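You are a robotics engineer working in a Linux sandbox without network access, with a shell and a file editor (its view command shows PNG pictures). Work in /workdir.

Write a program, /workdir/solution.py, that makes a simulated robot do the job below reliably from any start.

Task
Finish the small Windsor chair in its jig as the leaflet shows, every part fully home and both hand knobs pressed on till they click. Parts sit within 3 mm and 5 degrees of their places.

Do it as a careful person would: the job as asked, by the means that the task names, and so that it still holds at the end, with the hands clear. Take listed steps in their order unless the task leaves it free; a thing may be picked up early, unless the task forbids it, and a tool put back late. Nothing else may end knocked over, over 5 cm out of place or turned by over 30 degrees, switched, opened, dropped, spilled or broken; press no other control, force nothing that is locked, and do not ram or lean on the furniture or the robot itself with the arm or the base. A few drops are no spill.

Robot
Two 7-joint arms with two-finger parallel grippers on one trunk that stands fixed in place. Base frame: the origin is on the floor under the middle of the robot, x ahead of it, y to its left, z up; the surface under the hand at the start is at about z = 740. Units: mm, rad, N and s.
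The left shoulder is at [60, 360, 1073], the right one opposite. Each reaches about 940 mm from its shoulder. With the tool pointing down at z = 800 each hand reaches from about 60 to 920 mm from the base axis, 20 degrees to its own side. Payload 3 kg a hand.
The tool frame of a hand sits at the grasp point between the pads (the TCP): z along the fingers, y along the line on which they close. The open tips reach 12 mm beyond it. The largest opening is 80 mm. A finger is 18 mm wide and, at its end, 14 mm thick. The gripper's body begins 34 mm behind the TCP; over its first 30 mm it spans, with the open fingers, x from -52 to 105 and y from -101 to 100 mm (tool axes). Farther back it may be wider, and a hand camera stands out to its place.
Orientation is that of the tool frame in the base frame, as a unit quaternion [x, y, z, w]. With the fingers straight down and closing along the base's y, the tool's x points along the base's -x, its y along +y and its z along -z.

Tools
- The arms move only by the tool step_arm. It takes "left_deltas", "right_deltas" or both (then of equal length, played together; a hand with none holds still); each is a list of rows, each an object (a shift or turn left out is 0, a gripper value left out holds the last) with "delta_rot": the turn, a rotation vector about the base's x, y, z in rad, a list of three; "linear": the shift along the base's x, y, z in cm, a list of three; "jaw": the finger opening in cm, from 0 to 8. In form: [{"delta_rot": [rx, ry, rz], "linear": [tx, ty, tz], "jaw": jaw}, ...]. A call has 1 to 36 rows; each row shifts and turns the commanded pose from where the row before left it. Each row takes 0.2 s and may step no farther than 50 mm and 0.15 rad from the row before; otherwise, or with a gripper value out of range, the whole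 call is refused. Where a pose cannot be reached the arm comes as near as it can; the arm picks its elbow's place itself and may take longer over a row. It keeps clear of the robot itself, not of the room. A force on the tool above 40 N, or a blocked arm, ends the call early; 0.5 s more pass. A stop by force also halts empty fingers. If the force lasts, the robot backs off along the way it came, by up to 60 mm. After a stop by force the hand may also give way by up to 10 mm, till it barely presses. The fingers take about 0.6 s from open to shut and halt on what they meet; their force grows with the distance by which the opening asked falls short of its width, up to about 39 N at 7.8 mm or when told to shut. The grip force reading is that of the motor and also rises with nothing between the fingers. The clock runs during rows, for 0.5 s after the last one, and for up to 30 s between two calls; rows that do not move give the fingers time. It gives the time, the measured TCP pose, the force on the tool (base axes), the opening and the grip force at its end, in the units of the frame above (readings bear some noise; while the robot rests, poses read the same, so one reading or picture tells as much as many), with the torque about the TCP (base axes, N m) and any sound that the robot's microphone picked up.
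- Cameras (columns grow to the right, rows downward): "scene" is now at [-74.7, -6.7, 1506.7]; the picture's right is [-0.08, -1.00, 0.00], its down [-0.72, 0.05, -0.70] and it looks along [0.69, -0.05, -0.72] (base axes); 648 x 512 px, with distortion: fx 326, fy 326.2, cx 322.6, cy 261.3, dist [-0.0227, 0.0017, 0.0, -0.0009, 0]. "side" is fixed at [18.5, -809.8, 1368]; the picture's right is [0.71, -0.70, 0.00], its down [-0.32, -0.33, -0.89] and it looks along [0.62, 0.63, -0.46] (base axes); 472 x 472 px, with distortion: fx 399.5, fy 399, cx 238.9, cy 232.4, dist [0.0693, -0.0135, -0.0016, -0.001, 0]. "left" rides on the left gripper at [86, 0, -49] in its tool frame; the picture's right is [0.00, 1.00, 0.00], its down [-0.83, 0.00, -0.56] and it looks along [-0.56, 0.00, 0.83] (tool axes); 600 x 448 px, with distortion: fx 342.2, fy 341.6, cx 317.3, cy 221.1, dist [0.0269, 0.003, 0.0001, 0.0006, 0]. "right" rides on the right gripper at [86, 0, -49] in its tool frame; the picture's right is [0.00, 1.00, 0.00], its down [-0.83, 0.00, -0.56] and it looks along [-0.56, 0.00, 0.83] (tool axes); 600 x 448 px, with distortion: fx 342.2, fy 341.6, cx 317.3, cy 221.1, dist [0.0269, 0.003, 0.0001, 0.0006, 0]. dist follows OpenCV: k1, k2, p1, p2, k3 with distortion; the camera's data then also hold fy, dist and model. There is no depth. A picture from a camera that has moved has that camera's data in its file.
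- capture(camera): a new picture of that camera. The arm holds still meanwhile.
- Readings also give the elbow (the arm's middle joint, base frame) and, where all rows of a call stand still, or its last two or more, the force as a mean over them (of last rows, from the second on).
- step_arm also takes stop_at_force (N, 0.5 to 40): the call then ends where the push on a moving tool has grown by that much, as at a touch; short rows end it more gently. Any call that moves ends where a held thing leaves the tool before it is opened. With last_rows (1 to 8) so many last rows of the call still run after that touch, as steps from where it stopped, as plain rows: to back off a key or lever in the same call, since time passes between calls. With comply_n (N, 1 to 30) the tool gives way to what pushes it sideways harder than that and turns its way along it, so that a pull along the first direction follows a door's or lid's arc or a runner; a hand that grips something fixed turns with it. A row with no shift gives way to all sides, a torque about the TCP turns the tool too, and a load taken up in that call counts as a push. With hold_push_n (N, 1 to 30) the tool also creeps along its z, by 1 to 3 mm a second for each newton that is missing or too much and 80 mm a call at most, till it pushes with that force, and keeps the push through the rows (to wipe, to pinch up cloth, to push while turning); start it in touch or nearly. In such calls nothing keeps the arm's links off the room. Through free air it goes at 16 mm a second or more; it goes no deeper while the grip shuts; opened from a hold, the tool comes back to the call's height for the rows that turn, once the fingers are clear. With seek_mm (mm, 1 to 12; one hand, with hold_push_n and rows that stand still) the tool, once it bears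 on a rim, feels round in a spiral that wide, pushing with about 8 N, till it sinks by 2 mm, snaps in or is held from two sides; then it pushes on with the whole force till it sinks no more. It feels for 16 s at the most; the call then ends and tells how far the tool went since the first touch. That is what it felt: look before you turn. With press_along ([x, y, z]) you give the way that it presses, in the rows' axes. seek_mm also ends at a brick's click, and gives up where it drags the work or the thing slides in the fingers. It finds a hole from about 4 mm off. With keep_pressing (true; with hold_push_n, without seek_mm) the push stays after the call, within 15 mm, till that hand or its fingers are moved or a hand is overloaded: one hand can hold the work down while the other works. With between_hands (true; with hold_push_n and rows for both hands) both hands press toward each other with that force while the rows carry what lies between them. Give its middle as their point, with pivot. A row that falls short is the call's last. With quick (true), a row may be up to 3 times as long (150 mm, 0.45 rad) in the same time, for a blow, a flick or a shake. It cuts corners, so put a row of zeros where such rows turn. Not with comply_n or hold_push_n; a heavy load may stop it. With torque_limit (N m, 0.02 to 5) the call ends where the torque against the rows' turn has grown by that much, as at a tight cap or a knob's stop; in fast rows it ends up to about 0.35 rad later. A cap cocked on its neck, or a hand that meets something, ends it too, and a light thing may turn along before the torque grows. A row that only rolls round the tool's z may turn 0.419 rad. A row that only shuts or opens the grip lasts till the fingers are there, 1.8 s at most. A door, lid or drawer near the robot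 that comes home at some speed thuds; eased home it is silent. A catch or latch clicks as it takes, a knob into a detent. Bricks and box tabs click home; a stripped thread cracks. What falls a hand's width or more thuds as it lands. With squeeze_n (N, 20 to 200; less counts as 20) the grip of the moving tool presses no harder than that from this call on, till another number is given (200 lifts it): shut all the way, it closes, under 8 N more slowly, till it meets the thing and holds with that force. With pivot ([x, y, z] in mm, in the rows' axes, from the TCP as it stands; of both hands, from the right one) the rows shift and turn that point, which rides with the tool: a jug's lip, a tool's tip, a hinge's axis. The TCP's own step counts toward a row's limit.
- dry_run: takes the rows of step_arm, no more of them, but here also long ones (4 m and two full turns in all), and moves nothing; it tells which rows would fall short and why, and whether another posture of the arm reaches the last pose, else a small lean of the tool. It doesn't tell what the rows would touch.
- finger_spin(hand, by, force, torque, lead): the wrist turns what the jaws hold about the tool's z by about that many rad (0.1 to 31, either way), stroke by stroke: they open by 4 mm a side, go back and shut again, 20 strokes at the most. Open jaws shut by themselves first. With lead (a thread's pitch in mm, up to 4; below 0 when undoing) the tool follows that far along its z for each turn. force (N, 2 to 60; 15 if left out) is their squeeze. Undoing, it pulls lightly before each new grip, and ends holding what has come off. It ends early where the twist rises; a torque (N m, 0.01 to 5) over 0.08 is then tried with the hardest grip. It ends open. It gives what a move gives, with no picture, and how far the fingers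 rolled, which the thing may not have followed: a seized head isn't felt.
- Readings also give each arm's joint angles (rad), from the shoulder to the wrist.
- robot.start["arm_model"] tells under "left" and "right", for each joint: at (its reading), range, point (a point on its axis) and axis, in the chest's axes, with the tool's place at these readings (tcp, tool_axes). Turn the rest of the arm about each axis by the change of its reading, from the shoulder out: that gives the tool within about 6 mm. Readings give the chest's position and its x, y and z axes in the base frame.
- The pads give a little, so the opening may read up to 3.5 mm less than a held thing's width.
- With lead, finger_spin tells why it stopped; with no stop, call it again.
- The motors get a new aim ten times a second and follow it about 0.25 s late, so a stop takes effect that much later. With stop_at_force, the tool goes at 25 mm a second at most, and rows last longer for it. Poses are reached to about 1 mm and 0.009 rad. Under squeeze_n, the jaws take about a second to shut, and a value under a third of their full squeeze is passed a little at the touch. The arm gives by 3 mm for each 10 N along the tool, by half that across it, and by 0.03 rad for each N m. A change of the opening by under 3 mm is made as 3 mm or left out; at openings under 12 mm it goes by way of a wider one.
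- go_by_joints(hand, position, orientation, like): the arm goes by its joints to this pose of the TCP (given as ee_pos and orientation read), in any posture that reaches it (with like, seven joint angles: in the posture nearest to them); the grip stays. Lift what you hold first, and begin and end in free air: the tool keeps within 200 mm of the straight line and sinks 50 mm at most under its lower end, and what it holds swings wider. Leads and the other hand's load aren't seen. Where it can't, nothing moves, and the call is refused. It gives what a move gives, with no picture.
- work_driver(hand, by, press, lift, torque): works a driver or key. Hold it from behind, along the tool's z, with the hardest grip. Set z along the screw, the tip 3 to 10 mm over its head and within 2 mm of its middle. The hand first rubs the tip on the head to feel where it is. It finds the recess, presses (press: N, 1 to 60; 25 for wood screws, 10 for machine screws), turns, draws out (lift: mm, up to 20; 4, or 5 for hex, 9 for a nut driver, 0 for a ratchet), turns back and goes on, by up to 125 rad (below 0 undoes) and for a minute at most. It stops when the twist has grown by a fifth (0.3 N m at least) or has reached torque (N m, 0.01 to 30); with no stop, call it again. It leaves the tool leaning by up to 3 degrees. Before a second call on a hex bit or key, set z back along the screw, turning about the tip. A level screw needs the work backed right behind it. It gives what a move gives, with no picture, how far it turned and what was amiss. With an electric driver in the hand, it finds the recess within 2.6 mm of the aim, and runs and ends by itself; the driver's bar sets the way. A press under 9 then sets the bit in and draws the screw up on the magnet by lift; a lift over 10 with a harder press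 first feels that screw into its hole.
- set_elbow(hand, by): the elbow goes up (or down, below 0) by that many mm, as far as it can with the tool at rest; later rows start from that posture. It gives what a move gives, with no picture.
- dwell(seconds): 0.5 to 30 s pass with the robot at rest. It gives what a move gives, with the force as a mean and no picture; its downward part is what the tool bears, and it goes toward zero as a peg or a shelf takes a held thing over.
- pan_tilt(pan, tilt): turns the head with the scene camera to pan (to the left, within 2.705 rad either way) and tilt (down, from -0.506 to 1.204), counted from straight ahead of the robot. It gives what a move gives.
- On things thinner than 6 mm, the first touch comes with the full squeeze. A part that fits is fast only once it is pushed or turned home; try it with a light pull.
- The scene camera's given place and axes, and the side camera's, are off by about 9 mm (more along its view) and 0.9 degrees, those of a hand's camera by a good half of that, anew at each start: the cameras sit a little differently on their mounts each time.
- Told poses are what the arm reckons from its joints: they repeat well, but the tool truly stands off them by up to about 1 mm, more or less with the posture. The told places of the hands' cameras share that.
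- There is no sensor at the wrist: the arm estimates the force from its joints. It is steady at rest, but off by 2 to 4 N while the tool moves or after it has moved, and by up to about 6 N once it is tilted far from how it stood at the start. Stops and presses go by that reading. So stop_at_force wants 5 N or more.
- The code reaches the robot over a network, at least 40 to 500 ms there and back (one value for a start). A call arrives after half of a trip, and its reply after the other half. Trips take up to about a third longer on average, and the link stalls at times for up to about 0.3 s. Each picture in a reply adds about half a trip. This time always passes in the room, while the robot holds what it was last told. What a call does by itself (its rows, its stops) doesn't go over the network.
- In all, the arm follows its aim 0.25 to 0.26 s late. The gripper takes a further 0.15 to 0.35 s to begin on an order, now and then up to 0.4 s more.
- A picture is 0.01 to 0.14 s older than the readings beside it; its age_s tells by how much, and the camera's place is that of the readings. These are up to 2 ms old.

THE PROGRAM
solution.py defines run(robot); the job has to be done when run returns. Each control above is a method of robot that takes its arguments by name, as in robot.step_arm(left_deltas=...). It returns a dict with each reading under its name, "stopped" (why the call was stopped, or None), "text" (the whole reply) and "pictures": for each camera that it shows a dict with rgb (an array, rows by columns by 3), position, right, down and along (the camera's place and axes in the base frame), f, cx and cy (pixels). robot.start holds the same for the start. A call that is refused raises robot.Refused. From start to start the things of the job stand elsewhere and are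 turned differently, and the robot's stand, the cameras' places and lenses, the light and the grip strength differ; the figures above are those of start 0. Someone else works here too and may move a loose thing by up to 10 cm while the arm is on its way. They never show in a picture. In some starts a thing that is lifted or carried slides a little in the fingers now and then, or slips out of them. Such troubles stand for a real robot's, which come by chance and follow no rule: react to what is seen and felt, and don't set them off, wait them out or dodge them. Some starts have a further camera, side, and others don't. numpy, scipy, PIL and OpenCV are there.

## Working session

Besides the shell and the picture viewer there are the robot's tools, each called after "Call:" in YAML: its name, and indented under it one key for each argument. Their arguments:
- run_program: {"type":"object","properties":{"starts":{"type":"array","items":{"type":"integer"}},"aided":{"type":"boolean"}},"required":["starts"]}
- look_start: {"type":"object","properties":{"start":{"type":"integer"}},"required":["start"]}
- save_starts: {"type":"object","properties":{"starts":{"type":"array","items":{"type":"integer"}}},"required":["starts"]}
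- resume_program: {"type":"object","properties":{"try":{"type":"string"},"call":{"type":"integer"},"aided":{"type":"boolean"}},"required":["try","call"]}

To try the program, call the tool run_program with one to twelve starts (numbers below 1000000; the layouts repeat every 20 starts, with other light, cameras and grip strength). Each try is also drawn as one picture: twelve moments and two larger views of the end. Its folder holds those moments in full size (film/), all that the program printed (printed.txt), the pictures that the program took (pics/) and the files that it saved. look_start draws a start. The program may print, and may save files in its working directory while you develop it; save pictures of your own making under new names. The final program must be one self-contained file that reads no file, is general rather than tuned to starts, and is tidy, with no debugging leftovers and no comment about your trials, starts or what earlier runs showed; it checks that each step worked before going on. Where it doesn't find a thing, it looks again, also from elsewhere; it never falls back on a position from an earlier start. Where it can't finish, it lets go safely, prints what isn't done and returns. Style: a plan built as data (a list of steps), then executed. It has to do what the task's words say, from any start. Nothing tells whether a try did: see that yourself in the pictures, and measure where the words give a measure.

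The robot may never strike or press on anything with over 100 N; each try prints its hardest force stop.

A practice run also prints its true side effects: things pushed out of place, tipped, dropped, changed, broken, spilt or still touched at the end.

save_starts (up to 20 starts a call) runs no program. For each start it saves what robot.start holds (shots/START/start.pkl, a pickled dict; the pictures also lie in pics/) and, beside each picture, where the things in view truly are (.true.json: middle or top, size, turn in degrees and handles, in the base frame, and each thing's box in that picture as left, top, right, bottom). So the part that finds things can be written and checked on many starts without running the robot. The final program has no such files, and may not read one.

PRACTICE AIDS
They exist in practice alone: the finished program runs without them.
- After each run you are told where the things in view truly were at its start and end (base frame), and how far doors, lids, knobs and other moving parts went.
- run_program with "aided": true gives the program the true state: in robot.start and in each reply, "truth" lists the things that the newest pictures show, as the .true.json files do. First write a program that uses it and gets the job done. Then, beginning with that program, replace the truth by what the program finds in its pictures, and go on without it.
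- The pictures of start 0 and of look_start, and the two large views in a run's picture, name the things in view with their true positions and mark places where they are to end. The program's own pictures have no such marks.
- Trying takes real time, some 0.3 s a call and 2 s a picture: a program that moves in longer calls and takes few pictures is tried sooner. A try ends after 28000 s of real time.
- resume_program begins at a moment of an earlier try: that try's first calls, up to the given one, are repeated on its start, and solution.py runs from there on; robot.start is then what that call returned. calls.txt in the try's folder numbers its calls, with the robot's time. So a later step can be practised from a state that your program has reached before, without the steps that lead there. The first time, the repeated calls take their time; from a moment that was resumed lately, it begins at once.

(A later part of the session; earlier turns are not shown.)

```bash
cd /workdir && cat src/a_geom.py src/b_kit.py
```

```text
"""Finishes the small Windsor chair in its jig, in the order that the leaflet shows."""
import copy
import heapq
from contextlib import suppress
from dataclasses import dataclass, replace
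from functools import cache, cached_property, partial
from itertools import islice, product

import cv2
import numpy as np
from scipy import fft, ndimage
from scipy.optimize import least_squares
from scipy.spatial import Delaunay, cKDTree
from scipy.spatial.transform import Rotation

X, Y, Z = np.eye(3)


# ---------------------------------------------------------------- poses

def unit(v):
    v = np.asarray(v, float)
    return v / np.maximum(np.linalg.norm(v, axis=-1, keepdims=True), 1e-12)


def turn(rotvec):
    return Rotation.from_rotvec(rotvec).as_matrix()


def about(axis, degrees):
    return turn(np.asarray(axis, float) * np.radians(degrees))


def either_way(*amounts):
    return [0] + [sign * amount for amount in amounts for sign in (1, -1)]


def wrap(degrees):
    return (degrees + 180) % 360 - 180


def bearing(v):
    return float(np.degrees(np.arctan2(v[1], v[0])))


def angle_between(a, b):
    return float(np.degrees(np.arccos(np.clip(unit(a) @ unit(b), -1, 1))))


def swing(a, b):
    """The smallest turn that takes direction a to direction b."""
    axis = np.cross(a, b)
    return about(unit(axis) if np.linalg.norm(axis) > 1e-9 else X, angle_between(a, b))


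class Pose:
    """A place p (mm) and axes R; pose(points) maps points out of that frame."""

    def __init__(self, p=(0, 0, 0), R=np.eye(3)):
        self.p, self.R = np.array(p, float), np.array(R, float)

    def __call__(self, points):
        return np.asarray(points, float) @ self.R.T + self.p

    def __mul__(self, other):
        return Pose(self(other.p), self.R @ other.R)

    def inverse(self):
        return Pose(-self.p @ self.R, self.R.T)

    def local(self, points):
        return (np.asarray(points, float) - self.p) @ self.R

    def shifted(self, by):
        return Pose(self.p + by, self.R)

    def nudged(self, d):
        return Pose(self.p + d[:3], turn(d[3:]) @ self.R)

    def to(self, other):
        """Shift and rotation vector that lead to the other pose."""
        return np.r_[other.p - self.p, Rotation.from_matrix(other.R @ self.R.T).as_rotvec()]

    def near(self, other, mm):
        """Whether the other pose is within so many mm, a turn counting as at 200 mm from its axis."""
        return np.linalg.norm(self.to(other) * (1, 1, 1, 200, 200, 200)) < mm

    @property
    def yaw(self):
        return bearing(self.R[:, 0])

    @property
    def lean(self):
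        return angle_between(self.R[:, 2], Z)


def level(x, y, z, yaw=0.0):
    return Pose((x, y, z), about(Z, yaw))


def unrolled(pose):
    """The pose of a part that lies on its side, without any roll about its length."""
    across = unit(np.cross(Z, pose.R[:, 2]))
    return Pose(pose.p, np.c_[np.cross(across, pose.R[:, 2]), across, pose.R[:, 2]])


def hand_axes(azimuth, tilt=0.0):
    """Fingers down, then tipped toward the azimuth by tilt; the camera trails behind."""
    return about(Z, azimuth) @ about(Y, -tilt) @ np.diag([-1.0, 1.0, -1.0])


# ---------------------------------------------------------------- shapes

class Solid:
    """A closed surface of stacked rings: bottom to top, each counter-clockwise."""

    def __init__(self, rings):
        v = self.rings = np.asarray(rings, float)
        beside = np.roll(v, -1, 1)
        self.quads = np.stack([v[:-1], beside[:-1], beside[1:], v[1:]], 2)
        self.normals = unit(np.cross(beside[1:] - v[:-1], v[1:] - beside[:-1]))
        self.middles = self.quads.mean(2)

    def contour(self, eye):
        """Ends of the edges between faces turned to and from the eye, with the face in front on their left."""
        front = ((eye - self.middles) * self.normals).sum(-1) > 0
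        beside = np.roll(front, -1, 1)
        above = np.vstack([front[1:], front[-1:]])
        q = self.quads
        pairs = [q[front & ~beside][:, [1, 2]], q[~front & beside][:, [2, 1]],
                 q[front & ~above][:, [2, 3]], q[~front & above][:, [3, 2]]]
        return np.concatenate(pairs), q[front]

    def cloud(self, spacing=6.0):
        """Points spread over the surface."""
        points = []
        for a, b, c, d in self.quads.reshape(-1, 4, 3):
            nu = int(max(np.linalg.norm(b - a), np.linalg.norm(c - d)) / spacing) + 2
            nv = int(max(np.linalg.norm(d - a), np.linalg.norm(c - b)) / spacing) + 2
            points.append(np.linspace(np.linspace(a, b, nu), np.linspace(d, c, nu), nv).reshape(-1, 3))
        points = np.concatenate(points)
        return points[np.unique(np.round(points / (0.6 * spacing)), axis=0, return_index=True)[1]]


def heading(degrees):
    a = np.radians(degrees)
    return np.stack([np.cos(a), np.sin(a), np.zeros_like(a)], -1)


def lathe(profile, at=(0, 0, 0), sides=24):
    """A turned part from (height, radius) pairs."""
    profile = [(profile[0][0], 0)] + list(profile) + [(profile[-1][0], 0)]
    ring = heading(np.arange(sides) * 360 / sides)
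    return Solid([ring * r + h * Z + at for h, r in profile])


def rod(foot, top, radius):
    ring = radius * heading(np.arange(0.0, 360, 30))
    return Solid([0 * ring + foot, ring + foot, ring + top, 0 * ring + top])


def slab(profile, at=(0, 0, 0)):
    """A four-sided part from (height, half size in x, half size in y)."""
    profile = [(profile[0][0], 0, 0)] + list(profile) + [(profile[-1][0], 0, 0)]
    corners = np.array([[1, -1, 0], [1, 1, 0], [-1, 1, 0], [-1, -1, 0]])
    return Solid([corners * (a, b, 0) + h * Z + at for h, a, b in profile])


def box(x, y, z):
    """A block that spans these ranges."""
    return slab([(h, (x[1] - x[0]) / 2, (y[1] - y[0]) / 2) for h in z], (np.mean(x), np.mean(y), 0))


def bow(span, arms, profile):
    """A rail bent round the seat's back, with straight arms and round ends, from (height, half width) pairs."""
    angles = np.linspace(-span, span, int(span / 2.5) + 1)
    line = list(BOW_CENTRE + BOW_RADIUS * heading(angles))
    if arms:
        line = [line[0] - arms * X] + line + [line[-1] - arms * X]
        angles = np.r_[-span, angles, span]
    cap = np.array([45, 90, 135])
    line = np.array(line + line[-1:] * 3 + line[::-1] + line[:1] * 3)
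    out = heading(np.r_[angles, span + cap, angles[::-1] + 180, 180 - span + cap])
    profile = [(profile[0][0], 0)] + list(profile) + [(profile[-1][0], 0)]
    return Solid([line + out * w + h * Z for h, w in profile])


# ---------------------------------------------------------------- the kit
# The seat's frame lies in its top, midway between the legs; x points to the back of the chair.

BOW_CENTRE, BOW_RADIUS = np.array([16.0, 0, 0]), 88.0
BENCH = -135.0
LEG_ENDS = np.array([[42, -36, 0], [42, 36, 0], [-42, -52, 0], [-42, 52, 0]], float)
FEET = np.array([[97, -76, -125], [97, 76, -125], [-72, -95, -125], [-72, 95, -125]], float)
LONG_HOLES = BOW_CENTRE + BOW_RADIUS * heading(np.array([-40.0, -20, 0, 20, 40]))
SHORT_HOLES = BOW_CENTRE + BOW_RADIUS * heading(np.array([-63.0, 63, -86, 86]))
POST_HOLES = np.array([[-20, -88, 0], [-20, 88, 0]], float)

PALE, CHERRY, WALNUT, LEG_END = (1.3, 0, -1), (1.5, -0.5, -1), (1, -0.7, -0.6), (0.3, -1, 0)
WHITE, DARK = (1, 1, 1), (-1, -0.5, 0)


@dataclass(eq=False)
class Shape:
    """Solids in the thing's own frame, and the mix of red, green and blue that is stronger on it than around it."""
    solids: list
    tint: tuple = PALE
    spacing: float = 6.0

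    @cached_property
    def points(self):
        return np.concatenate([s.cloud(self.spacing) for s in self.solids])

    @property
    def length(self):
        return self.points[:, 2].max()

    @cached_property
    def plain(self):
        """The same shape, to be seen against any background."""
        return replace(self, tint=None)

    def stencil(self, ring, height):
        """One level outline of each solid, for a thing that stands at this height."""
        return [(s.rings[ring] + height * Z, self.tint) for s in self.solids]

    @cached_property
    def lying(self):
        """The pose in which a slender thing rests on its side."""
        poses = [Pose(R=about(Y, tilt)) for tilt in np.arange(85, 95, 0.25)]
        poses = [pose.shifted(-np.array([self.length / 2, 0, pose(self.points)[:, 2].min()])) for pose in poses]
        return min(poses, key=lambda pose: pose(self.points)[:, 2].mean())

    def side_stencil(self, height):
        """The outline of such a thing when it lies at this height."""
        rings = self.solids[0].rings
        flank = rings[np.arange(len(rings)), rings[..., 1].argmax(1)]
        outline = self.lying(np.vstack([flank * (1, -1, 1), flank[::-1]]))
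        return [(outline * (1, 1, 0) + (height + outline[:, 2].mean()) * Z, self.tint)]


def seat_outline():
    half = list(BOW_CENTRE + 105 * heading(np.arange(0.0, 81, 10)))
    half += [(-53, 111, 0), (-69, 106, 0), (-79, 91, 0), (-84, 45, 0)]
    half = np.array(half, float)
    return np.vstack([half, half[:0:-1] * (1, -1, 1)])


SEAT = Shape([Solid([seat_outline() * s + h * Z for h, s in [(-24, 0), (-24, 1), (0, 1), (0, 0)]])])
DISCS = Shape([lathe([(-0.01, 9.5), (0, 9.5)], at, 48) for at in LEG_ENDS], LEG_END)
JIG = Shape([box((-97, 125), (-122, 122), (BENCH, BENCH + 10))]
            + [rod(foot, end + 0.2 * (foot - end), 12) for foot, end in zip(FEET, LEG_ENDS)], spacing=10)
RACK = Shape([box((-75, 75), (-109, 109), (0, 19))], WALNUT, 9)
BLOCK = Shape([box((-17.5, 17.5), (-85, 85), (0, 15))])
REST = Shape([box((-6, 6), (-105, 105), (0, 5)), box((6, 134), (-6, 6), (0, 5)), box((84, 134), (-6, 6), (5, 11.5))]
             + [box((-6, 6), y, (5, 11.5)) for y in ((-105, -68), (68, 105))], WALNUT)
LEAFLET = Shape([Solid([box((x, 150), (-225, 225), (h, h)).rings[k]
                        for k, x, h in [(0, 0, 0), (1, 0, 0), (2, 90, 275), (3, 90, 275)]])], WHITE, 16)
OTHER_KIT = Shape([box((-80, 80), (-62, 62), (0, 20)), box((-62, 62), (-42, 42), (20, 190))], WALNUT, 12)
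UNEXPLORED = Shape([box((-200, 190), (-500, 450), (50, 60)), box((190, 300), (-500, 300), (125, 135))], spacing=20)


@dataclass(eq=False)
class Hold:
    """A way to grip a part: the tool's pose in the part's frame, the width there, and how much worse it is than the best."""
    tool: Pose
    width: float
    cost: float
    skew: float = 0.0       # by how many degrees the shutting fingers first turn a part that lies askew between them
    slanted: bool = False   # whether the hand comes along its fingers instead of straight down

    @property
    def span(self):
        """How much room the part needs between the open fingers."""
        return 18 * np.tan(np.radians(abs(self.skew))) + self.width / np.cos(np.radians(self.skew))

    def way_up(self, pose):
        """The way by which the hand leaves a part in this pose, for each mm of height."""
        along = pose.R @ self.tool.R[:, 2]
        return along / along[2] if self.slanted else Z

    def squared(self, pose, share=1.0):
        """The pose of a part once the fingers have turned it, by that share of the skew."""
        pivot = level(*pose(self.tool.p))
        return pivot * level(0, 0, 0, share * self.skew) * pivot.inverse() * pose

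    def fits(self, opening):
        return min(0.5 * self.width, 9) < opening < self.span + 2.5


def holds(point, width, tilts, azimuths=(0,), cost=0.0, **options):
    return [Hold(Pose(point, hand_axes(a, t)), width, cost + (t / 45) ** 2, **options) for a in azimuths for t in tilts]


def bow_holds(angle, height, width, tilts, cost):
    point = BOW_CENTRE + BOW_RADIUS * heading(float(angle)) + height * Z
    return holds(point, width, tilts, (angle - 90, angle + 90), cost)


def side_hold(shape, along, azimuth, tilt, cost, ahead=0, **options):
    """A hold on a part that lies on its side, so far ahead of the fingers' middle, with their tips just down to the bench."""
    axes, points = hand_axes(azimuth, tilt), shape.lying(shape.points)
    middle = shape.lying(along * Z) * X - ahead * heading(float(azimuth))
    tool = Pose(middle + (np.abs(axes[2]) @ (9, 0, 12) + 0.3) * Z, axes)
    between = np.abs((points - middle) @ heading(float(azimuth))) < 9
    return Hold(shape.lying.inverse() * tool, 2 * np.abs(tool.local(points[between])[:, 1]).max(), cost, **options)


@dataclass(eq=False)
class Kind:
    """A kind of part and how to handle it."""
    name: str
    shape: Shape
    holds: list
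    spins: tuple            # turns about its z that leave it the same
    stroke: int             # how far it travels from first meeting the chair till it is home
    push: float             # the force that takes it there
    tints: tuple            # how it stands out from the bench, and from pale wood
    hover: float = 26.0     # how high over the chair it is lined up
    stands: bool = False    # whether it can rest upright on the bench
    side: float = None      # where along its z it is gripped, if it can rest on its side

    def __post_init__(self):
        self.guises = [replace(self.shape, tint=tint) for tint in self.tints]
        if self.side:
            self.holds += [side_hold(self.shape, self.side, 0, tilt, cost) for tilt, cost in [(-45, 3), (-35, 3.5)]]

    @cached_property
    def rescues(self):
        """Holds for getting a part that lies on its side out into the open."""
        length = self.shape.length
        if length < 40:
            ways = [(length / 2, azimuth, ahead, 0, abs(wrap(2 * azimuth)) / 90 + ahead / 5)
                    for azimuth in range(0, 360, 15) for ahead in (0, 8)]
        else:
            ways = [(along, azimuth, 0, skew, (skew / 25) ** 2 + abs(along - length / 2) / 80) for azimuth in (0, 180)
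                    for along in np.linspace(10, length - 8, 1 + round(length / 30)) for skew in either_way(15, 30, 45, 60)]
        return [side_hold(self.shape, along, azimuth, tilt, 1 + cost + (tilt / 45) ** 2 + slanted, ahead, skew=skew, slanted=slanted)
                for along, azimuth, ahead, skew, cost in ways for tilt, slanted in RESCUE_TILTS if tilt > -30 or not skew]

    @property
    def entered(self):
        """A part that stands less proud than this is surely in its hole."""
        return self.stroke - 6


ROUND, LEANS, BOTH_WAYS = tuple(range(0, 360, 10)), (-15, 0, 10, 20, 30, 40, 50, 60), (-30, -15, 0, 15, 30)
RESCUE_TILTS = [(tilt, False) for tilt in (-45, -25, -12, 0, 12, 25)] + [(25, True)]
SPINDLE_BODY = [(0, 3.1), (1.2, 3.95), (18, 3.95), (38, 6.1), (52, 5.9), (74, 5.2), (74, 3.55)]
POST_BODY = [(0, 4), (1.2, 4.9), (20, 4.9), (20, 6), (22.5, 7.9), (26.5, 6.4), (33, 9), (42.5, 9.1), (59, 6),
             (66, 8.7), (74, 8.7), (74, 4.4), (92, 4.4), (95, 2.6)]

WEDGE = Kind("wedge", Shape([slab([(0, 0.9, 7), (29, 2.5, 7)])], DARK),
             holds(29 * Z, 14, (0,)) + holds(30 * Z, 14, (-20, -10, 10, 20), cost=0.3) + holds(31 * Z, 14, (-30, 30), cost=0.6),
             (0, 180), 12, 15, (WALNUT, DARK), hover=14, side=26)
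LONG = Kind("long spindle", Shape([lathe(SPINDLE_BODY + [(172, 3.55), (178, 1.2)])]),
            holds(158 * Z, 7.2, LEANS), ROUND, 18, 15, (PALE, WHITE), side=158)
SHORT = Kind("short spindle", Shape([lathe(SPINDLE_BODY + [(80, 3.5), (85.5, 1.2)])]),
             holds(62 * Z, 12, LEANS), ROUND, 18, 15, (PALE, WHITE), side=62)
POST = Kind("arm post", Shape([lathe(POST_BODY)], CHERRY), holds(68 * Z, 17.2, LEANS), ROUND, 18, 15, (CHERRY, DARK), side=71)
RAIL = Kind("arm rail", Shape([bow(90, 46, [(0, 9.5), (1, 10.5), (11, 10.5), (12, 9.5)])]),
            [hold for height, cost in [(7, 0), (11, 0.3), (14.5, 0.8)] for side in (-1, 1)
             for hold in holds((0, 88 * side, height), 21, BOTH_WAYS, (0, 180), cost + 0.2)
             + bow_holds(75 * side, height, 21, BOTH_WAYS, cost)]
            + [hold for height in (7, 13.5) for angle in either_way(25, 50)
               for hold in bow_holds(angle, height, 21, (0,), 0.5 + abs(angle) / 100)],
            (0,), 103, 15, (PALE, WHITE), stands=True)
KNOB = Kind("hand knob", Shape([lathe([(0, 9.1), (2, 10.5), (10.8, 10.5), (12.5, 9.55), (15, 8), (16.9, 4)])], WALNUT),
            holds(14 * Z, 21, (0,)) + holds(15.5 * Z, 21, (-15, 15), cost=1) + holds((-3, 0, 16), 21, (21, 26), cost=1.5)
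            + holds((-4, 0, 17), 21, (30,), cost=2.5) + holds((-4, 0, 16), 21, (26,), cost=3.5, slanted=True),
            ROUND, 9, 18, (WALNUT, DARK), hover=16, stands=True, side=16.5)
CREST = Kind("crest rail", Shape([bow(53.8, 0, [(0, 8), (1, 9), (28.5, 9), (30, 7.5)])]),
             [hold for angle in either_way(12, 24, 36)
              for hold in bow_holds(angle, 18, 18, BOTH_WAYS, (angle / 15) ** 2)],
             (0,), 15, 18, (PALE, WHITE), stands=True)

IN_RACK = ([(LONG, level(55, y, 6)) for y in (-90, -45, 0, 45, 90)]
           + [(SHORT, level(0, y, 6)) for y in (-67.5, -22.5, 22.5, 67.5)]
           + [(POST, level(-55, y, 6)) for y in (-45, 45)])
IN_BLOCK = [(WEDGE, level(0, y, 5)) for y in (-60, -20, 20, 60)]
```

```bash
cd /workdir && cat src/c_vision.py src/e_cal.py
```

```text
# ---------------------------------------------------------------- pictures

FAR = 1e6


class View:
    """A picture with its camera. base is the robot's frame; mount corrects the camera's told place."""

    def __init__(self, picture, base=Pose(), mount=Pose()):
        self.rgb = picture["rgb"].astype(np.float32)
        u, _, vt = np.linalg.svd(np.array([picture["right"], picture["down"], picture["along"]], float).T)
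        self.told = Pose(picture["position"], u @ vt)
        self.pose = base * self.told * mount
        self.focal = np.array([picture["f"], picture.get("fy", picture["f"])], float)
        self.centre = np.array([picture["cx"], picture["cy"]], float)
        self.dist = np.array(picture.get("dist", np.zeros(5)), float)
        self.depth = np.full(self.rgb.shape[:2], FAR, np.float32)

    def project(self, points, pose=None):
        q = (pose or self.pose).local(points)
        x, y = np.moveaxis(np.clip(q[..., :2] / np.maximum(q[..., 2:], 1e-3), -3, 3), -1, 0)
        r2 = np.minimum(x * x + y * y, 3)
        k1, k2, p1, p2, k3 = self.dist
        gain = 1 + r2 * (k1 + r2 * (k2 + r2 * k3))
        return self.centre + self.focal * np.stack([x * gain + 2 * p1 * x * y + p2 * (r2 + 2 * x * x),
                                                    y * gain + 2 * p2 * x * y + p1 * (r2 + 2 * y * y)], -1)

    def sample(self, image, pixels, smooth=cv2.INTER_LINEAR):
        pixels = np.asarray(pixels, np.float32)
        return cv2.remap(image, pixels[..., 0], pixels[..., 1], smooth, borderMode=cv2.BORDER_REPLICATE)

    def shows(self, points):
        """Which points lie in the picture with nothing known in front of them."""
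        pixels, depth = self.project(points), self.pose.local(points)[..., 2]
        height, width = self.depth.shape
        inside = ((pixels > 3) & (pixels < (width - 4, height - 4))).all(-1) & (depth > 20)
        u, v = np.moveaxis(np.where(inside[..., None], pixels, 0).round().astype(int), -1, 0)
        return inside & (depth < self.depth[v, u])

    def behind(self, things, rim=2, ahead=0.0):
        """This view without what lies behind the given (shape, pose) pairs, or up to so far ahead of them."""
        faces = np.concatenate([pose(s.contour(pose.local(self.pose.p))[1])
                                for shape, pose in things for s in shape.solids] + [np.zeros((0, 4, 3))])
        corners = self.pose.local(faces)
        order = [k for k in np.argsort(-corners[..., 2].mean(1)) if corners[k, :, 2].min() > 5]
        index = np.full(self.depth.shape, -1, np.int32)
        for k, face in zip(order, self.project(faces[order]).round().astype(np.int32)):
            cv2.fillConvexPoly(index, face, int(k))
        v, u = np.nonzero(index >= 0)
        rays = (np.c_[u, v] - self.centre) / self.focal
        rays = np.c_[rays / (1 + self.dist[0] * (rays ** 2).sum(1, keepdims=True)), np.ones(len(u))]
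        normals, k = np.cross(corners[:, 2] - corners[:, 0], corners[:, 3] - corners[:, 1]), index[v, u]
        reach = (normals * corners[:, 0]).sum(1)[k] / np.minimum((normals[k] * rays).sum(1), -1e-9)
        depth = np.full_like(self.depth, FAR)
        depth[v, u] = np.clip(reach, corners[..., 2].min(1)[k], corners[..., 2].max(1)[k]) - ahead
        view = copy.copy(self)
        view.depth = np.minimum(self.depth, cv2.erode(depth, np.ones((2 * rim + 1,) * 2, np.uint8)))
        return view

    def less(self, backdrop):
        """What has changed since an earlier picture from the same place."""
        gain = np.median((self.rgb + 1) / (backdrop.rgb + 1), axis=(0, 1))
        view = copy.copy(self)
        view.rgb = 50 * np.tanh(np.abs(self.rgb - gain * backdrop.rgb) / 40)
        return view

    def outline(self, shape, pose, spacing=2.0):
        """Points on the thing's silhouette (in its own frame) and the outward directions there (in the picture)."""
        contours = [s.contour(pose.local(self.pose.p)) for s in shape.solids]
        edges, faces = (np.concatenate(c) for c in zip(*contours))
        ends = self.project(pose(edges))
        along = ends[:, 1] - ends[:, 0]
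        reached = np.r_[0, np.cumsum(np.linalg.norm(along, axis=1))]
        marks = np.interp(np.arange(spacing / 2, reached[-1], max(spacing, reached[-1] / 600)),
                          reached, np.arange(len(reached)))
        index, share = marks.astype(int), (marks % 1)[:, None]
        points = edges[index, 0] * (1 - share) + edges[index, 1] * share
        normals = unit(along[index]) @ np.array([[0, 1], [-1, 0]])
        pixels = self.project(pose(points))
        keep = self.shows(pose(points))
        if keep.any():
            corner = pixels[keep].min(0) - 4
            mask = np.zeros((3 * (pixels[keep].max(0) + 4 - corner)).astype(int)[::-1], np.uint8)
            for face in (3 * (self.project(pose(faces)) - corner)).round().astype(np.int32):
                cv2.fillConvexPoly(mask, face, 1)
            u, v = (3 * (pixels[keep] + 1.2 * normals[keep] - corner)).round().astype(int).T
            keep[keep] = mask[v, u] == 0
        return points[keep], normals[keep]

    def edges(self, shape, pose, reach):
        """Seeks the thing's edge across its silhouette: points, directions, pixels found and their weights."""
        points, normals = self.outline(shape, pose)
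        if len(points) == 0:
            return points, normals, normals, np.zeros(0)
        pixels = self.project(pose(points))
        steps = np.arange(-reach - 2, reach + 2.01, 0.25)
        across = pixels[:, None] + steps[:, None] * normals[:, None]
        aside = normals[:, None] @ np.array([[0, 0.8], [-0.8, 0]])
        colours = sum(self.sample(self.rgb, across + k * aside, cv2.INTER_CUBIC) for k in (-1, 0, 1)) / 3
        fall = -4 * ndimage.gaussian_filter1d(colours, 2.5, axis=1, order=1, mode="nearest")
        strength = np.linalg.norm(fall, axis=2) if reach < 1.6 or shape.tint is None else fall @ unit(shape.tint)
        peaks = (strength >= np.roll(strength, 1, 1)) & (strength > np.roll(strength, -1, 1))
        score = np.where(peaks & (np.abs(steps) <= reach), strength, 0) * np.exp(-0.5 * (steps / reach) ** 2)
        rows, best = np.arange(len(points)), score.argmax(1)
        weight = np.where(score[rows, best] > 0, np.clip((strength[rows, best] - 1.5) / 5, 0, 1), 0)
        # The lens blurs light, not pixel values, so the edge lies where the light falls off fastest.
        steepness = np.linalg.norm(fall * np.abs(colours) ** 1.2, axis=2)
        best = np.clip(np.where(np.abs(steps - steps[best, None]) < 0.8, steepness, -1).argmax(1), 1, len(steps) - 2)
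        a, b, c = (steepness[rows, best + k] for k in (-1, 0, 1))
        offset = steps[best] + 0.125 * np.clip((c - a) / np.maximum(2 * b - a - c, 1e-6), -1, 1)
        return points, normals, pixels + offset[:, None] * normals, weight


FLAT = (30, 30, 0.01, 1e-5, 1e-5, 0.5)
FREE = (30, 30, 30, 0.5, 0.5, 0.5)


def misfit(view, pose, edges):
    points, normals, found, weight = edges
    return ((view.project(pose(points)) - found) * normals).sum(1) * np.sqrt(weight)


def fit(shape, pose, views, freedom=FLAT, reach=6.0, frame=None):
    """Moves a shape onto its edges in the views. Gives its pose and the share of its silhouette that is confirmed.

    freedom says how far it may be off: mm along, then rad about, the axes of the frame."""
    frame = frame or Pose(pose.p)
    inside, d = frame.inverse() * pose, np.zeros(6)

    def moved(q):
        return frame * Pose().nudged(q * freedom) * inside

    for r in [r for r in (reach, reach * 0.7, reach * 0.45) if r > 2] + [2, 2, 1.5, 1.2]:
        found = [(v, v.edges(shape, moved(d), r)) for v in views]
        if sum(e[3].sum() for _, e in found) < 5:
            return pose, 0.0

        def errors(q):
            at = moved(q)
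            return np.concatenate([misfit(v, at, e) for v, e in found])

        jacobian = np.stack([errors(d + 1e-4 * k) for k in np.eye(6)], 1) / 1e-4 - errors(d)[:, None] / 1e-4
        for _ in range(4):
            e0 = errors(d)
            weighted = jacobian.T / (1 + (e0 / (0.25 * r)) ** 2) / r ** 2
            d = d - np.linalg.solve(weighted @ jacobian + np.eye(6), weighted @ e0 + d)
    return moved(d), support(shape, moved(d), views)


def likeliest(shape, guesses, views):
    """Of (penalty, pose) guesses that differ little from the first, the pose whose silhouette lies best on edges."""
    penalties, poses = zip(*guesses)
    scores = -len(views) * np.array(penalties, float)
    for view in views:
        points, normals = view.outline(shape, poses[0])
        if len(points) > 5:
            blur = max(0.8, 0.6 * view.focal[0] / np.linalg.norm(poses[0](points) - view.pose.p, axis=1).mean())
            pixels = view.project(np.array([pose(points) for pose in poses]))
            fall = sum(normals[:, k, None] * view.sample(ndimage.gaussian_filter(view.rgb, (blur, blur, 0), order), pixels)
                       for k, order in enumerate([(0, 1, 0), (1, 0, 0)]))
            strength = blur * np.linalg.norm(fall, axis=2)
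            scores += (strength / (strength + 5)).sum(1) / max(len(points), 30)
    return poses[scores.argmax()]


def support(shape, pose, views):
    """The share of a thing's silhouette that lies on edges in the views."""
    hits = []
    for view in views:
        points, normals, found, weight = view.edges(shape, pose, 1.5)
        hits.append(weight * (np.abs(((view.project(pose(points)) - found) * normals).sum(1)) < 0.9))
    hits = np.concatenate(hits)
    return float(hits.sum() / max(len(hits), 15))


def search(stencil, views, area, yaws, cell=2.5, count=1, earlier=()):
    """Where a thing's level outlines best match the views: a list of (score, pose), the best first.

    stencil holds (polygon, tint) pairs, area is (x from, x to, y from, y to); what the earlier views show doesn't count."""
    xs, ys = np.arange(area[0], area[1], cell), np.arange(area[2], area[3], cell)
    layers = {}
    for polygon, tint in stencil:
        closed = np.vstack([polygon, polygon[:1]]) if len(polygon) > 2 else np.asarray(polygon, float)
        reached = np.r_[0, np.cumsum(np.linalg.norm(np.diff(closed, axis=0), axis=1))]
        marks = np.interp(np.linspace(0, reached[-1], int(reached[-1] / 1.5) + 1, endpoint=False),
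                          reached, np.arange(len(reached)))
        index = marks.astype(int)
        along = closed[index + 1] - closed[index]
        layers.setdefault((round(float(closed[0, 2]), 1), tint), []).append(
            np.hstack([closed[index] + along * (marks % 1)[:, None], np.cross(unit(along), Z)]))
    layers = {key: np.concatenate(value) for key, value in layers.items()}
    radius = int(max(np.linalg.norm(v[:, :2], axis=1).max() for v in layers.values()) / cell) + 2
    size = [cv2.getOptimalDFTSize(len(a) + 2 * radius) for a in (ys, xs)]
    grid = np.stack(np.meshgrid(area[0] + cell * (np.arange(size[1]) - radius),
                                area[2] + cell * (np.arange(size[0]) - radius)), -1)
    fields = {key: fft.rfft2(slopes(views, grid, *key) - slopes(earlier, grid, *key)) for key in layers}
    total = sum(len(v) for v in layers.values())
    best, best_yaw = np.full((len(ys), len(xs)), -1.0), np.zeros((len(ys), len(xs)))
    for yaw in yaws:
        spectrum = 0
        for key, marks in layers.items():
            column, row, _ = (np.round(marks[:, :3] @ about(Z, yaw).T / cell).astype(int) + radius).T
            kernel = np.zeros((2, *size), np.float32)
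            for k, weights in enumerate((marks[:, 3:] @ about(Z, yaw).T).T[:2]):
                np.add.at(kernel[k], (row, column), weights / total)
            spectrum = spectrum + (fields[key] * np.conj(fft.rfft2(kernel))).sum(0)
        score = fft.irfft2(spectrum, size)[:len(ys), :len(xs)]
        best_yaw[score > best] = yaw
        best = np.maximum(best, score)
    found = []
    for _ in range(count):
        row, column = np.unravel_index(best.argmax(), best.shape)
        found.append((float(best[row, column]), level(xs[column], ys[row], 0, best_yaw[row, column])))
        best[np.hypot(xs - xs[column], ys[:, None] - ys[row]) < 15] = -1
    return found


def slopes(views, grid, height, tint):
    """The direction in which a tint falls off, over a level grid, as a mean of the views that show each place."""
    points = np.dstack([grid, np.full(grid.shape[:2], height)])
    total, seen = 0, 0
    for view in views:
        pixels = view.project(points)
        image = cv2.GaussianBlur(np.sqrt(view.rgb) @ np.float32(unit(tint)), (0, 0), 0.7)
        flat = cv2.GaussianBlur(view.sample(image, pixels), (0, 0), 0.7)
        fall = -np.array(np.gradient(flat)[::-1])
        shown = view.shows(points)
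        total = total + shown * fall / (np.hypot(*fall) + 0.12)
        seen = seen + shown
    return np.float32(total / np.maximum(seen, np.clip(len(views), 1, 1.5)))


def calibrate(views):
    """From several pictures of the four leg ends: how the camera sits on its mount, and where the robot stands."""
    scale = np.array([5, 5, 10, 0.01, 0.01, 0.01, 20, 20, 20, 0.001, 0.001, 0.1])
    found = []
    for view in views:
        _, guess = search(DISCS.stencil(2, 0), [view], (-45, 45, -45, 45), np.arange(-10, 11, 2), 1.5)[0]
        seat, _ = fit(DISCS, guess, [view], (10, 10, 15, 0.02, 0.02, 0.05), 8)
        seat, share = fit(DISCS, seat, [view], FREE, 3)
        if share > 0.6:
            found.append((view, view.project(seat(LEG_ENDS))))
    if len(found) < 5:
        raise Trouble("the leg ends on the seat can't be made out")
    guess = found[0][0].told * found[0][0].pose.inverse()

    def solution(q):
        return Pose().nudged(q[:6] * scale[:6]), guess.nudged(q[6:] * scale[6:])

    def errors(q):
        mount, seat = solution(q)
        return np.concatenate([(v.project(seat(LEG_ENDS), v.told * mount) - seen).ravel() / 0.5
                               for v, seen in found] + [q])
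    solved = least_squares(errors, np.zeros(12), loss="soft_l1")
    if np.median(np.abs(solved.fun)) > 1.5:
        raise Trouble("the pictures of the seat don't agree")
    mount, seat = solution(solved.x)
    return mount, seat.inverse()
```

```bash
cd /workdir && cat src/d_arm.py
```

```text
# ---------------------------------------------------------------- hands

CAMERA = Pose((86, 0, -49), np.array([[0, 1, 0], [-0.8264, 0, -0.5631], [-0.5631, 0, 0.8264]]).T)
BODY = np.array([[(-21, 21), (-102, 102), (-66, -34)], [(-32, 32), (-104, 104), (-112, -66)],
                 [(-53, -20), (-17, 17), (-82, -42)], [(76, 109), (-15, 15), (-82, -47)],
                 [(20, 80), (-8, 8), (-97, -62)], [(-45, 45), (-26, 26), (-295, -105)],
                 [(-36, 36), (-36, 36), (-295, -105)], [(-26, 26), (-45, 45), (-295, -105)],
                 [(-28, 28), (0, 92), (-148, -108)]], float)
UPPER_ARM, FOREARM, WRIST_OFFSET, HAND_LENGTH, ELBOW_KINK = 326.6, 392.8, 88.0, 207.0, 0.2116
# Balls round the forearm, as (back from the wrist, toward its flat side, radius).
FOREARM_BALLS = np.array([(0, 0, 60), (0, 75, 56), (95, 75, 50), (180, 45, 56), (265, 10, 64), (370, 0, 85)], float)


@cache
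def ball(radius):
    return Shape([lathe(list(radius * heading(np.arange(-60.0, 61, 30))[:, 1::-1]), sides=10)], spacing=25)


def hand_boxes(opening):
    """The hand as blocks in its tool frame: two finger tips, two finger roots, then the body."""
    w = opening / 2
    return np.concatenate([[[(-9, 9), (w, w + 14), (-12, 12)], [(-9, 9), (-w - 14, -w), (-12, 12)],
                            [(-10, 10), (w + 6, w + 26), (-34, -12)], [(-10, 10), (-w - 26, -w - 6), (-34, -12)]], BODY])


@cache
def hand_shape(opening):
    return Shape([box(*b) for b in hand_boxes(opening)], spacing=14)


def aimed(target, azimuth, elevation, distance, aside=0.0, ahead=0.0):
    """The tool pose from which the hand's camera looks down at a target."""
    R = hand_axes(azimuth, 55.7 - elevation)
    eye = np.asarray(target, float) - R @ CAMERA.R @ (aside, ahead, distance)
    return Pose(eye - R @ CAMERA.p, R)


MOVED = "isn't where it was"


class Hopeless(Exception):
    """The job can't be finished."""


class Trouble(Exception):
    """Something didn't go as planned; it is worth another try."""


class Blocked(Trouble):
    """A hand can't get to where it should."""


class Bumped(Trouble):
    """A hand has met something on its way."""


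class Lost(Trouble):
    """A part isn't where it was thought to be."""

    def __init__(self, thing, how=MOVED):
        super().__init__(f"the {thing.kind.name} {how}")
        thing.lost, thing.measured = True, False


class Fallen(Lost):
    """A part is lost and may lie any way up."""

    def __init__(self, thing, how):
        super().__init__(thing, how)
        thing.fallen = True


@dataclass
class Load:
    """What a hand holds: the thing, its pose in the tool's frame and its width between the fingers."""
    thing: object
    pose: Pose
    width: float


@dataclass
class Posture:
    """How an arm stands: its wrist and elbow, the direction of its forearm and that of the forearm's flat side."""
    wrist: np.ndarray
    elbow: np.ndarray
    forearm: np.ndarray
    flat: np.ndarray

    @property
    def centres(self):
        return self.wrist + FOREARM_BALLS[:, :2] @ np.array([-self.forearm, self.flat])

    @property
    def balls(self):
        return [(ball(radius), Pose(centre)) for centre, radius in zip(self.centres, FOREARM_BALLS[:, 2])]


class Hand:
    """One arm with its gripper and camera. All poses are in the seat's frame, in which the robot stands at base."""

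    def __init__(self, robot, side, readings):
        self.robot, self.side, self.readings = robot, side, readings
        self.sign = 1 if side == "left" else -1
        self.base, self.mount = Pose(), Pose()
        self.rest = Pose((450, 450 * self.sign, 1150), hand_axes(0))
        self.load = None
        self.failures = []
        self.clicked = False

    def reading(self, name):
        return np.array(self.readings[f"{self.side}_{name}"], float)

    @property
    def model(self):
        return self.readings["arm_model"][self.side]

    @property
    def pose(self):
        return self.base * Pose(self.reading("ee_pos"), Rotation.from_quat(self.reading("orientation")).as_matrix())

    @property
    def opening(self):
        return float(self.reading("opening"))

    @property
    def force(self):
        return self.base.R @ self.reading("contact_force")

    @property
    def shoulder(self):
        return self.base((60, 360 * self.sign, 1073))

    @property
    def shape(self):
        return hand_shape(round(self.opening))

    def azimuth(self, pose):
        """The hand's heading, counted so that the wrist's end stops don't lie between any two of them."""
        middle = bearing(pose.p - self.shoulder) - 45 * self.sign
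        return middle + wrap(bearing(pose.R[:, 1]) - 90 - middle)

    @property
    def posture(self):
        """How the arm stands now, from its joint readings."""
        model = self.model
        link, points, axes = self.base * Pose(self.readings["chest position"]), [], []
        for point, axis, angle in zip(model["point"], model["axis"], self.reading("joint angles") - model["at"]):
            points.append(link(point))
            axes.append(link.R @ axis)
            R = turn(angle * np.array(axis))
            link = link * Pose(point - R @ point, R)
        return Posture(points[5], points[3], -self.sign * axes[4], -self.sign * axes[5])

    def posture_at(self, pose):
        """How the arm would stand in this pose with its elbow up."""
        z, shoulder = pose.R[:, 2], self.shoulder
        flange = pose.p - HAND_LENGTH * z
        out = unit((flange - shoulder) * (1, 1, 0))
        across = unit(out - z * (out @ z))
        for _ in range(4):
            line = flange - WRIST_OFFSET * across - shoulder
            length = min(max(np.linalg.norm(line), 150), UPPER_ARM + FOREARM - 0.5)
            ahead = line / np.linalg.norm(line)
            down = unit(ahead * ahead[2] - Z)
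            bend = np.arccos((length ** 2 + FOREARM ** 2 - UPPER_ARM ** 2) / (2 * length * FOREARM))
            forearm = np.cos(bend + ELBOW_KINK) * ahead + np.sin(bend + ELBOW_KINK) * down
            across = unit(forearm - z * (forearm @ z) + 0.3 * across)
        wrist = flange - WRIST_OFFSET * across
        elbow = wrist - FOREARM * (np.cos(bend) * ahead + np.sin(bend) * down)
        return Posture(wrist, elbow, forearm, self.sign * np.cross(z, across))

    def strain(self, pose):
        """How near the arm is to its limits in this pose: 0 is at ease, over 1 out of reach."""
        posture = self.posture_at(pose)
        line = posture.wrist - self.shoulder
        length, twist = np.linalg.norm(line), self.sign * (self.azimuth(pose) - bearing(pose.p - self.shoulder))
        sideways = unit((-line[1], line[0], 0))
        raised, rolled_over = np.cross(pose.R[:, 2], posture.forearm) @ sideways, self.sign * posture.flat @ sideways
        straight = 1 - angle_between(pose.R[:, 2], posture.forearm) / 25
        return max(0, (length - 650) / 55, (350 - length) / 80, (twist - 75) / 32, (-165 - twist) / 32,
                   (raised + 0.1) / 0.6, 0.98 * rolled_over, straight * (1 + rolled_over), (330 - self.base.local(pose.p)[0]) / 110)

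    def failures_near(self, pose):
        """How often the hand has lately failed in a pose much like this one."""
        return sum(pose.near(other, 80) for other in self.failures)

    def between(self, here, there, pace=45.0):
        """Evenly spaced poses that lead from here to there."""
        a, b = self.azimuth(here), self.azimuth(there)
        first = about(Z, -a) @ here.R
        rest = Rotation.from_matrix(about(Z, -b) @ there.R @ first.T).as_rotvec()
        angle = np.hypot(np.radians(b - a), np.linalg.norm(rest)) + min(np.radians(abs(b - a)), abs(rest[2]))
        n = int(max(np.linalg.norm(there.p - here.p) / pace, angle / (0.003 * min(pace, 45)))) + 1
        return [Pose(here.p + s * (there.p - here.p), about(Z, a + s * (b - a)) @ turn(s * rest) @ first)
                for s in np.arange(1, n + 1) / n]

    def through(self, poses, pace=45.0):
        path = [self.pose]
        for there in poses:
            if not path[-1].near(there, 0.05):
                path += self.between(path[-1], there, pace)
        return path

    def row(self, step):
        return {"linear": list(step[:3] @ self.base.R / 10), "delta_rot": list(step[3:] @ self.base.R)}

    def call(self, control, **arguments):
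        try:
            reply = getattr(self.robot, control)(**arguments)
        except self.robot.Refused as refusal:
            raise Trouble(f"the robot refused {control}: {refusal}") from refusal
        self.readings.update(reply)
        self.clicked |= any(sound in str(reply.get("heard")) for sound in ("snap", "click"))
        counted(self, control, reply)  #D
        return reply

    def play(self, rows, **options):
        for first in range(0, len(rows), 36):
            reply = self.call("step_arm", **{f"{self.side}_deltas": rows[first:first + 36]}, **options)
            if self.load and self.opening < 0.4 * self.load.width:
                thing = self.load.thing
                thing.pose, self.load = self.pose * self.load.pose, None
                raise Fallen(thing, "slipped out of the fingers")
            if reply["stopped"]:
                break
        return reply

    def reaches(self, *poses):
        """Asks the robot whether the hand can go through these poses."""
        path = self.through(poses)
        path = path[:-1:len(path) // 35 + 1] + path[-1:]
        rows = [self.row(a.to(b)) for a, b in zip(path, path[1:])]
        if not rows:
            return True
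        reply = self.call("dry_run", **{f"{self.side}_deltas": rows})
        short(self, path, reply)  #D
        return "fall short" not in reply["text"]

    def go(self, *poses, pace=45.0, jaw=None):
        """Moves through the poses at pace mm a row and makes sure that the hand has arrived."""
        path = self.through(poses, pace)
        if len(path) == 1 and jaw is None:
            return
        rows = [self.row(a.to(b)) for a, b in zip(path, path[1:])] + [self.row(np.zeros(6))]
        if jaw is not None:
            rows[0]["jaw"] = jaw / 10
        reply = self.play(rows)
        off = self.pose.to(path[-1])
        if reply["stopped"]:
            raise Bumped(f"the {self.side} hand was {reply['stopped']}")
        if np.linalg.norm(off[:3]) > 8 or np.linalg.norm(off[3:]) > 0.08:
            raise Blocked(f"the {self.side} hand didn't arrive")

    def follow(self, way, jaw=None):
        """Goes along a way, putting the elbow right before and after its last stretch."""
        pace = 35 if self.load else 45
        self.go(*way[:-1], pace=pace, jaw=jaw)
        self.raise_elbow()
        if not way[-1].near(way[-2], 0.05):
            self.go(way[-1], pace=pace)
            self.raise_elbow()

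    def raise_elbow(self):
        """Brings the elbow back up if it has swung aside."""
        for _ in range(2):
            posture = self.posture
            aside = (posture.elbow - self.shoulder) @ unit(np.cross(Z, posture.wrist - self.shoulder))
            if abs(aside) > 45:
                self.call("set_elbow", hand=self.side, by=300)
                note("  elbow", self.side, aside, self.reading("joint angles"), self.posture.wrist - self.posture_at(self.pose).wrist)  #D

    @property
    def winding(self):
        """How far the upper arm or the forearm has turned about itself."""
        joints = np.abs(self.reading("joint angles"))
        return max(joints[2], joints[4] - 0.9)

    def climb(self, height):
        """Goes straight up; a wrist that is bent backward gets room by a turn of the fingers toward the forearm's line."""
        for _ in range(int((height - self.pose.p[2]) / 25)):
            ease = np.cross(self.pose.R[:, 2], self.posture.forearm) * (self.reading("joint angles")[5] < -0.3)
            self.play([self.row(np.r_[25 * Z, 0.25 * ease])])
            note("  climb", self.pose.p, self.reading("joint angles"))  #D

    def unwind(self):
        """Goes to the place of rest by the joints, so that the arm is straight again; this needs free air."""
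        try:
            self.call("go_by_joints", hand=self.side, position=list(self.rest.p), like=self.model["at"],
                      orientation=list(Rotation.from_matrix(self.rest.R).as_quat()))
        except Trouble as e:  #R         except Trouble:
            note("  unwind refused", e)  #D
            self.go(self.base * self.rest)
        note("  unwound", self.side, self.reading("joint angles"))  #D

    def shift(self, by, pace=45.0, **options):
        """Shifts the hand without turning it."""
        n = int(np.linalg.norm(by) / pace) + 1
        return self.play([self.row(np.r_[by, 0, 0, 0] / n)] * n, **options)

    def settle(self, target, point=(0, 0, 0), within=0.35):
        """Shifts the hand till a point that rides with it is at the target."""
        for _ in range(3):
            off = target - self.pose(point)
            if np.linalg.norm(off * (1, 1, 0.4)) < within:
                break
            self.shift(off)

    def grip(self, opening, **options):
        return self.play([{"jaw": opening / 10}], **options)

    def release(self, opening):
        """Opens the fingers and draws them back."""
        self.load = None
        self.grip(opening)
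        self.shift(-60 * self.pose.R[:, 2], 15)

    def look(self):
        view = View(self.call("capture", camera=self.side)["pictures"][self.side], self.base, self.mount)
        view.hand = self.pose
        return view.behind([(Shape(self.shape.solids[:4]), self.pose)], 5)
```

```bash
cd /workdir && cat src/f_plan.py
```

```text
# ---------------------------------------------------------------- planning

ROOMY = 25.0
AWKWARD = 5.0


@dataclass(eq=False)
class Thing:
    """Something on the bench. Parts have a kind, and a holder and a slot in it while they belong in the rack or the block."""
    shape: Shape
    pose: Pose
    kind: Kind = None
    holder: object = None
    slot: Pose = None
    home: bool = False
    measured: bool = False
    lost: bool = False
    fallen: bool = False
    upturned: bool = False

    @property
    def points(self):
        return self.pose(self.shape.points)

    @property
    def lies(self):
        return self.pose.lean > 45


@dataclass
class Grasp:
    """How a hand takes a thing and sets it in: the thing's pose at both ends, as turned for this hold."""
    hand: Hand
    thing: Thing
    hold: Hold
    start: Pose
    goal: Pose
    final: bool


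def ranked(options, extra):
    """Yields (cost, item) pairs from the best on, with extra(item) added to each cost; infinite ones are left out."""
    heap = [(cost, k, False, item) for k, (cost, item) in enumerate(options) if cost < np.inf]
    heapq.heapify(heap)
    while heap:
        cost, k, complete, item = heapq.heappop(heap)
        if complete:
            yield cost, item
        elif (cost := cost + extra(item)) < np.inf:
            heapq.heappush(heap, (cost, k, True, item))


def cheapest(options, extra):
    return next(ranked(options, extra), (np.inf, None))


def effort(hand, poses):
    strain = max(hand.strain(pose) for pose in poses)
    return 3 * strain ** 2 + 8 * max(map(hand.failures_near, poses)) if strain < 1 else np.inf


def crowding(gap):
    return (max(0, 20 - gap) / 8) ** 2 if gap > 5 else np.inf


class Room:
    """The space round a hand, given by points on all that it must keep clear of."""

    def __init__(self, hand, things):
        self.hand = hand
        self.points = np.concatenate([pose(shape.points) for shape, pose in things])
        self.tree = cKDTree(self.points)

    def gap(self, pose, opening):
        """How far the hand and forearm stay from everything; the fingers need less room, and next to none below."""
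        boxes = hand_boxes(opening)
        middles, halves = boxes.mean(2), np.diff(boxes)[..., 0] / 2
        middles[:4] += 4 * pose.R[2]
        lowest = pose(middles)[:, 2] - halves @ np.abs(pose.R[2])
        q = pose.local(self.points[self.points[:, 2] > lowest.min() - 2 * ROOMY]).astype(np.float32)
        q = q[(np.abs(q - (28, 0, -140)) < (81 + ROOMY, 104 + ROOMY, 155 + ROOMY)).all(1)]
        outside = np.maximum(np.abs(q[:, None] - middles) - halves, 0)
        gaps = np.minimum(np.sqrt((outside ** 2).sum(2).min(0, initial=1e4)), lowest - BENCH + 3)
        arm = self.tree.query(self.hand.posture_at(pose).centres, distance_upper_bound=130)[0] - FOREARM_BALLS[:, 2]
        return min(2.5 * gaps[:4].min(), gaps[4:].min(), arm.min() - 10)

    def loaded_gap(self, pose, opening):
        gap, load = self.gap(pose, opening), self.hand.load
        if load:
            points = (pose * load.pose)(load.thing.shape.points[::3])
            gap = min(gap, self.tree.query(points, distance_upper_bound=2 * ROOMY)[0].min(), points[:, 2].min() - BENCH)
        return gap

    def blocked(self, eye, targets):
        """The share of the lines of sight that pass close by something."""
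        lines = [target + unit(eye - target) * np.arange(25, np.linalg.norm(eye - target), 5)[:, None] for target in targets]
        return np.mean([self.tree.query(line, distance_upper_bound=9)[0].min() < 9 for line in lines])

    def route(self, goal, opening):
        """A short way to the goal that keeps its distance: up, across (perhaps round the front) and down."""
        hand, here = self.hand, self.hand.pose
        ends = [(end.p, 0.8 * self.loaded_gap(end, opening) - 1) for end in (here, goal)]
        strain = max(1.0, hand.strain(here) + 0.1)

        def fault(way):
            worst = 0
            for pose in hand.through(way, 20)[1:]:
                wanted = min([ROOMY] + [gap + 0.25 * np.linalg.norm((pose.p - end)[:2]) for end, gap in ends])
                gap = self.loaded_gap(pose, opening)
                if gap < min(0.5 * wanted, wanted - 4):
                    return np.inf
                worst = max(worst, 150 * (wanted - gap), 2000 * (hand.strain(pose) - strain))
            return worst

        options = []
        for height in np.arange(min(here.p[2], goal.p[2]), 430, 30):
            first, last = (end.shifted(max(0, height - end.p[2]) * Z) for end in (here, goal))
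            across = hand.between(first, last)
            for detour in (0 * X, -80 * X, 80 * hand.sign * Y - 80 * X, 160 * hand.sign * Y - 80 * X):
                way = [first, across[(len(across) - 1) // 2].shifted(detour), last, goal]
                options.append((np.linalg.norm(np.diff([here.p] + [w.p for w in way], axis=0), axis=1).sum(), way))
        return next((way for _, way in islice(ranked(options, fault), 5) if hand.reaches(*way)), None)

    def vantage(self, targets, azimuth, elevation, distance, aside, sight):
        """A pose from which the hand sees the targets past all that is in sight, as near to the wish as can be."""
        targets = np.reshape(targets, (-1, 3))
        options = [((a / 35) ** 2 + ((e - elevation) / 15) ** 2 + 6 * (d - 1), (azimuth + a, e, d * distance))
                   for a in range(-170, 180, 10) for e in elevation + np.arange(-50, 51, 10) if 12 < e < 92
                   for d in (1, 1.15, 1.3, 1.6, 2)]

        def trouble(option):
            pose = aimed(targets.mean(0), *option, aside)
            cost = effort(self.hand, [pose])
            if cost == np.inf or self.gap(pose, 80) < ROOMY:
                return np.inf
            return cost + 5 * sight.blocked(pose(CAMERA.p), targets)

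        option = cheapest(options, trouble)[1]
        if option is None:
            raise Blocked(f"the {self.hand.side} hand finds no place to look from")
        return aimed(targets.mean(0), *option, aside)


def rise(kind, pose, hold):
    """How far a hand must go up from its hold till the fingers are well over the part."""
    return max(80 if hold.slanted else 40, pose(kind.shape.points)[:, 2].max() - (pose * hold.tool).p[2] + 35)


def best_spin(room, kind, pose, hold, stroke, span):
    """The cost and the pose of a part, turned so that the hand has most room to come down on it with this hold."""
    hand, heights = room.hand, np.arange(0, stroke + rise(kind, pose, hold) + 1, 20)

    def crowded(spun):
        worst, tool, up = 0, spun * hold.tool, hold.way_up(spun)
        for height in heights:
            if worst < np.inf:
                worst = max(worst, crowding(room.gap(tool.shifted(height * up), span + 12)))
        return worst

    options = []
    for spun in (pose * level(0, 0, 0, spin) for spin in kind.spins):
        tool = spun * hold.tool
        if abs(tool.R[2, 1]) < 0.15 and tool.R[2, 2] < -0.4:
            twist = wrap(hand.azimuth(tool) - bearing(tool.p - hand.shoulder))
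            options.append((effort(hand, [tool, tool.shifted(heights[-1] * Z)]) + (twist / 120) ** 2, spun))
    return cheapest(options, crowded)


class Planner:
    """Chooses among hands, parts and holds; rooms holds a room for each (hand, part) that may be used."""

    def __init__(self, rooms):
        self.rooms, self.known = rooms, {}

    def placing(self, hand, thing, hold, pose, stroke=0):
        if (hand, hold, pose, stroke) not in self.known:
            self.known[hand, hold, pose, stroke] = best_spin(self.rooms[hand, thing], thing.kind, pose, replace(hold, slanted=False), stroke, hold.width)
        return self.known[hand, hold, pose, stroke]

    def taking(self, hand, thing, hold, pose):
        if (hand, hold, pose) not in self.known:
            room = self.rooms[hand, thing]
            cost, start = best_spin(room, thing.kind, hold.squared(pose), hold, 0, hold.span)
            if start and hold.skew:
                swept = [hold.squared(pose, share)(thing.shape.points) for share in (0.5, 0.75, 1)]
                lifted = [swept[-1] + height * hold.way_up(start) for height in range(30, 200, 15)]
                rubs, snags = ((room.tree.query(points, distance_upper_bound=5)[0] < 4).mean() for points in (swept, lifted))
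                cost, start = (np.inf, None) if snags > 0.002 else (cost + min(6, 100 * rubs), start)
            self.known[hand, hold, pose] = cost, start
        return self.known[hand, hold, pose]

    def move(self, goal, final, start=None):
        """The cost and the best grasp for taking a part to the goal, from where it is or from start."""
        grasps = {}

        def both_ends(option):
            hand, thing, hold = option
            if final and self.placing(hand, thing, hold, goal, thing.kind.stroke)[1] is None:
                return np.inf
            taking, taken = self.taking(hand, thing, hold, start or thing.pose)
            if taken is None:
                return np.inf
            placing, placed = self.placing(hand, thing, hold, goal, thing.kind.stroke * final)
            grasps[option] = Grasp(hand, thing, hold, taken, placed, final)
            return placing + taking

        options = [(hold.cost * (1 if final else 0.5) + np.linalg.norm(thing.pose.p - goal.p) / 1000
                    + 0.5 * (hand.sign * thing.pose.p[1] < 0), (hand, thing, hold)) for hand, thing in self.rooms
                   for hold in (thing.kind.rescues if thing.lies and not final else thing.kind.holds)]
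        cost, option = cheapest(options, both_ends)
        return cost, grasps.get(option)

    def relay(self, spots, home):
        """The cost and the best grasp for moving a part to a spot from where it is then taken home, or else toward one."""
        def onward(spot):
            return self.move(home, True, spot)[0]

        def best(ahead):
            ways = ((max(AWKWARD, cost + ahead(spot) + there), grasp) for cost, spot in spots if ahead(spot) < np.inf
                    for there, grasp in [self.move(spot, False)] if grasp)
            return min(islice(ways, 30), key=lambda way: way[0], default=None)

        handy = any(onward(spot) < np.inf for _, spot in spots)
        return handy and (best(onward) or best(lambda spot: 4 * AWKWARD)) or (np.inf, None)
```

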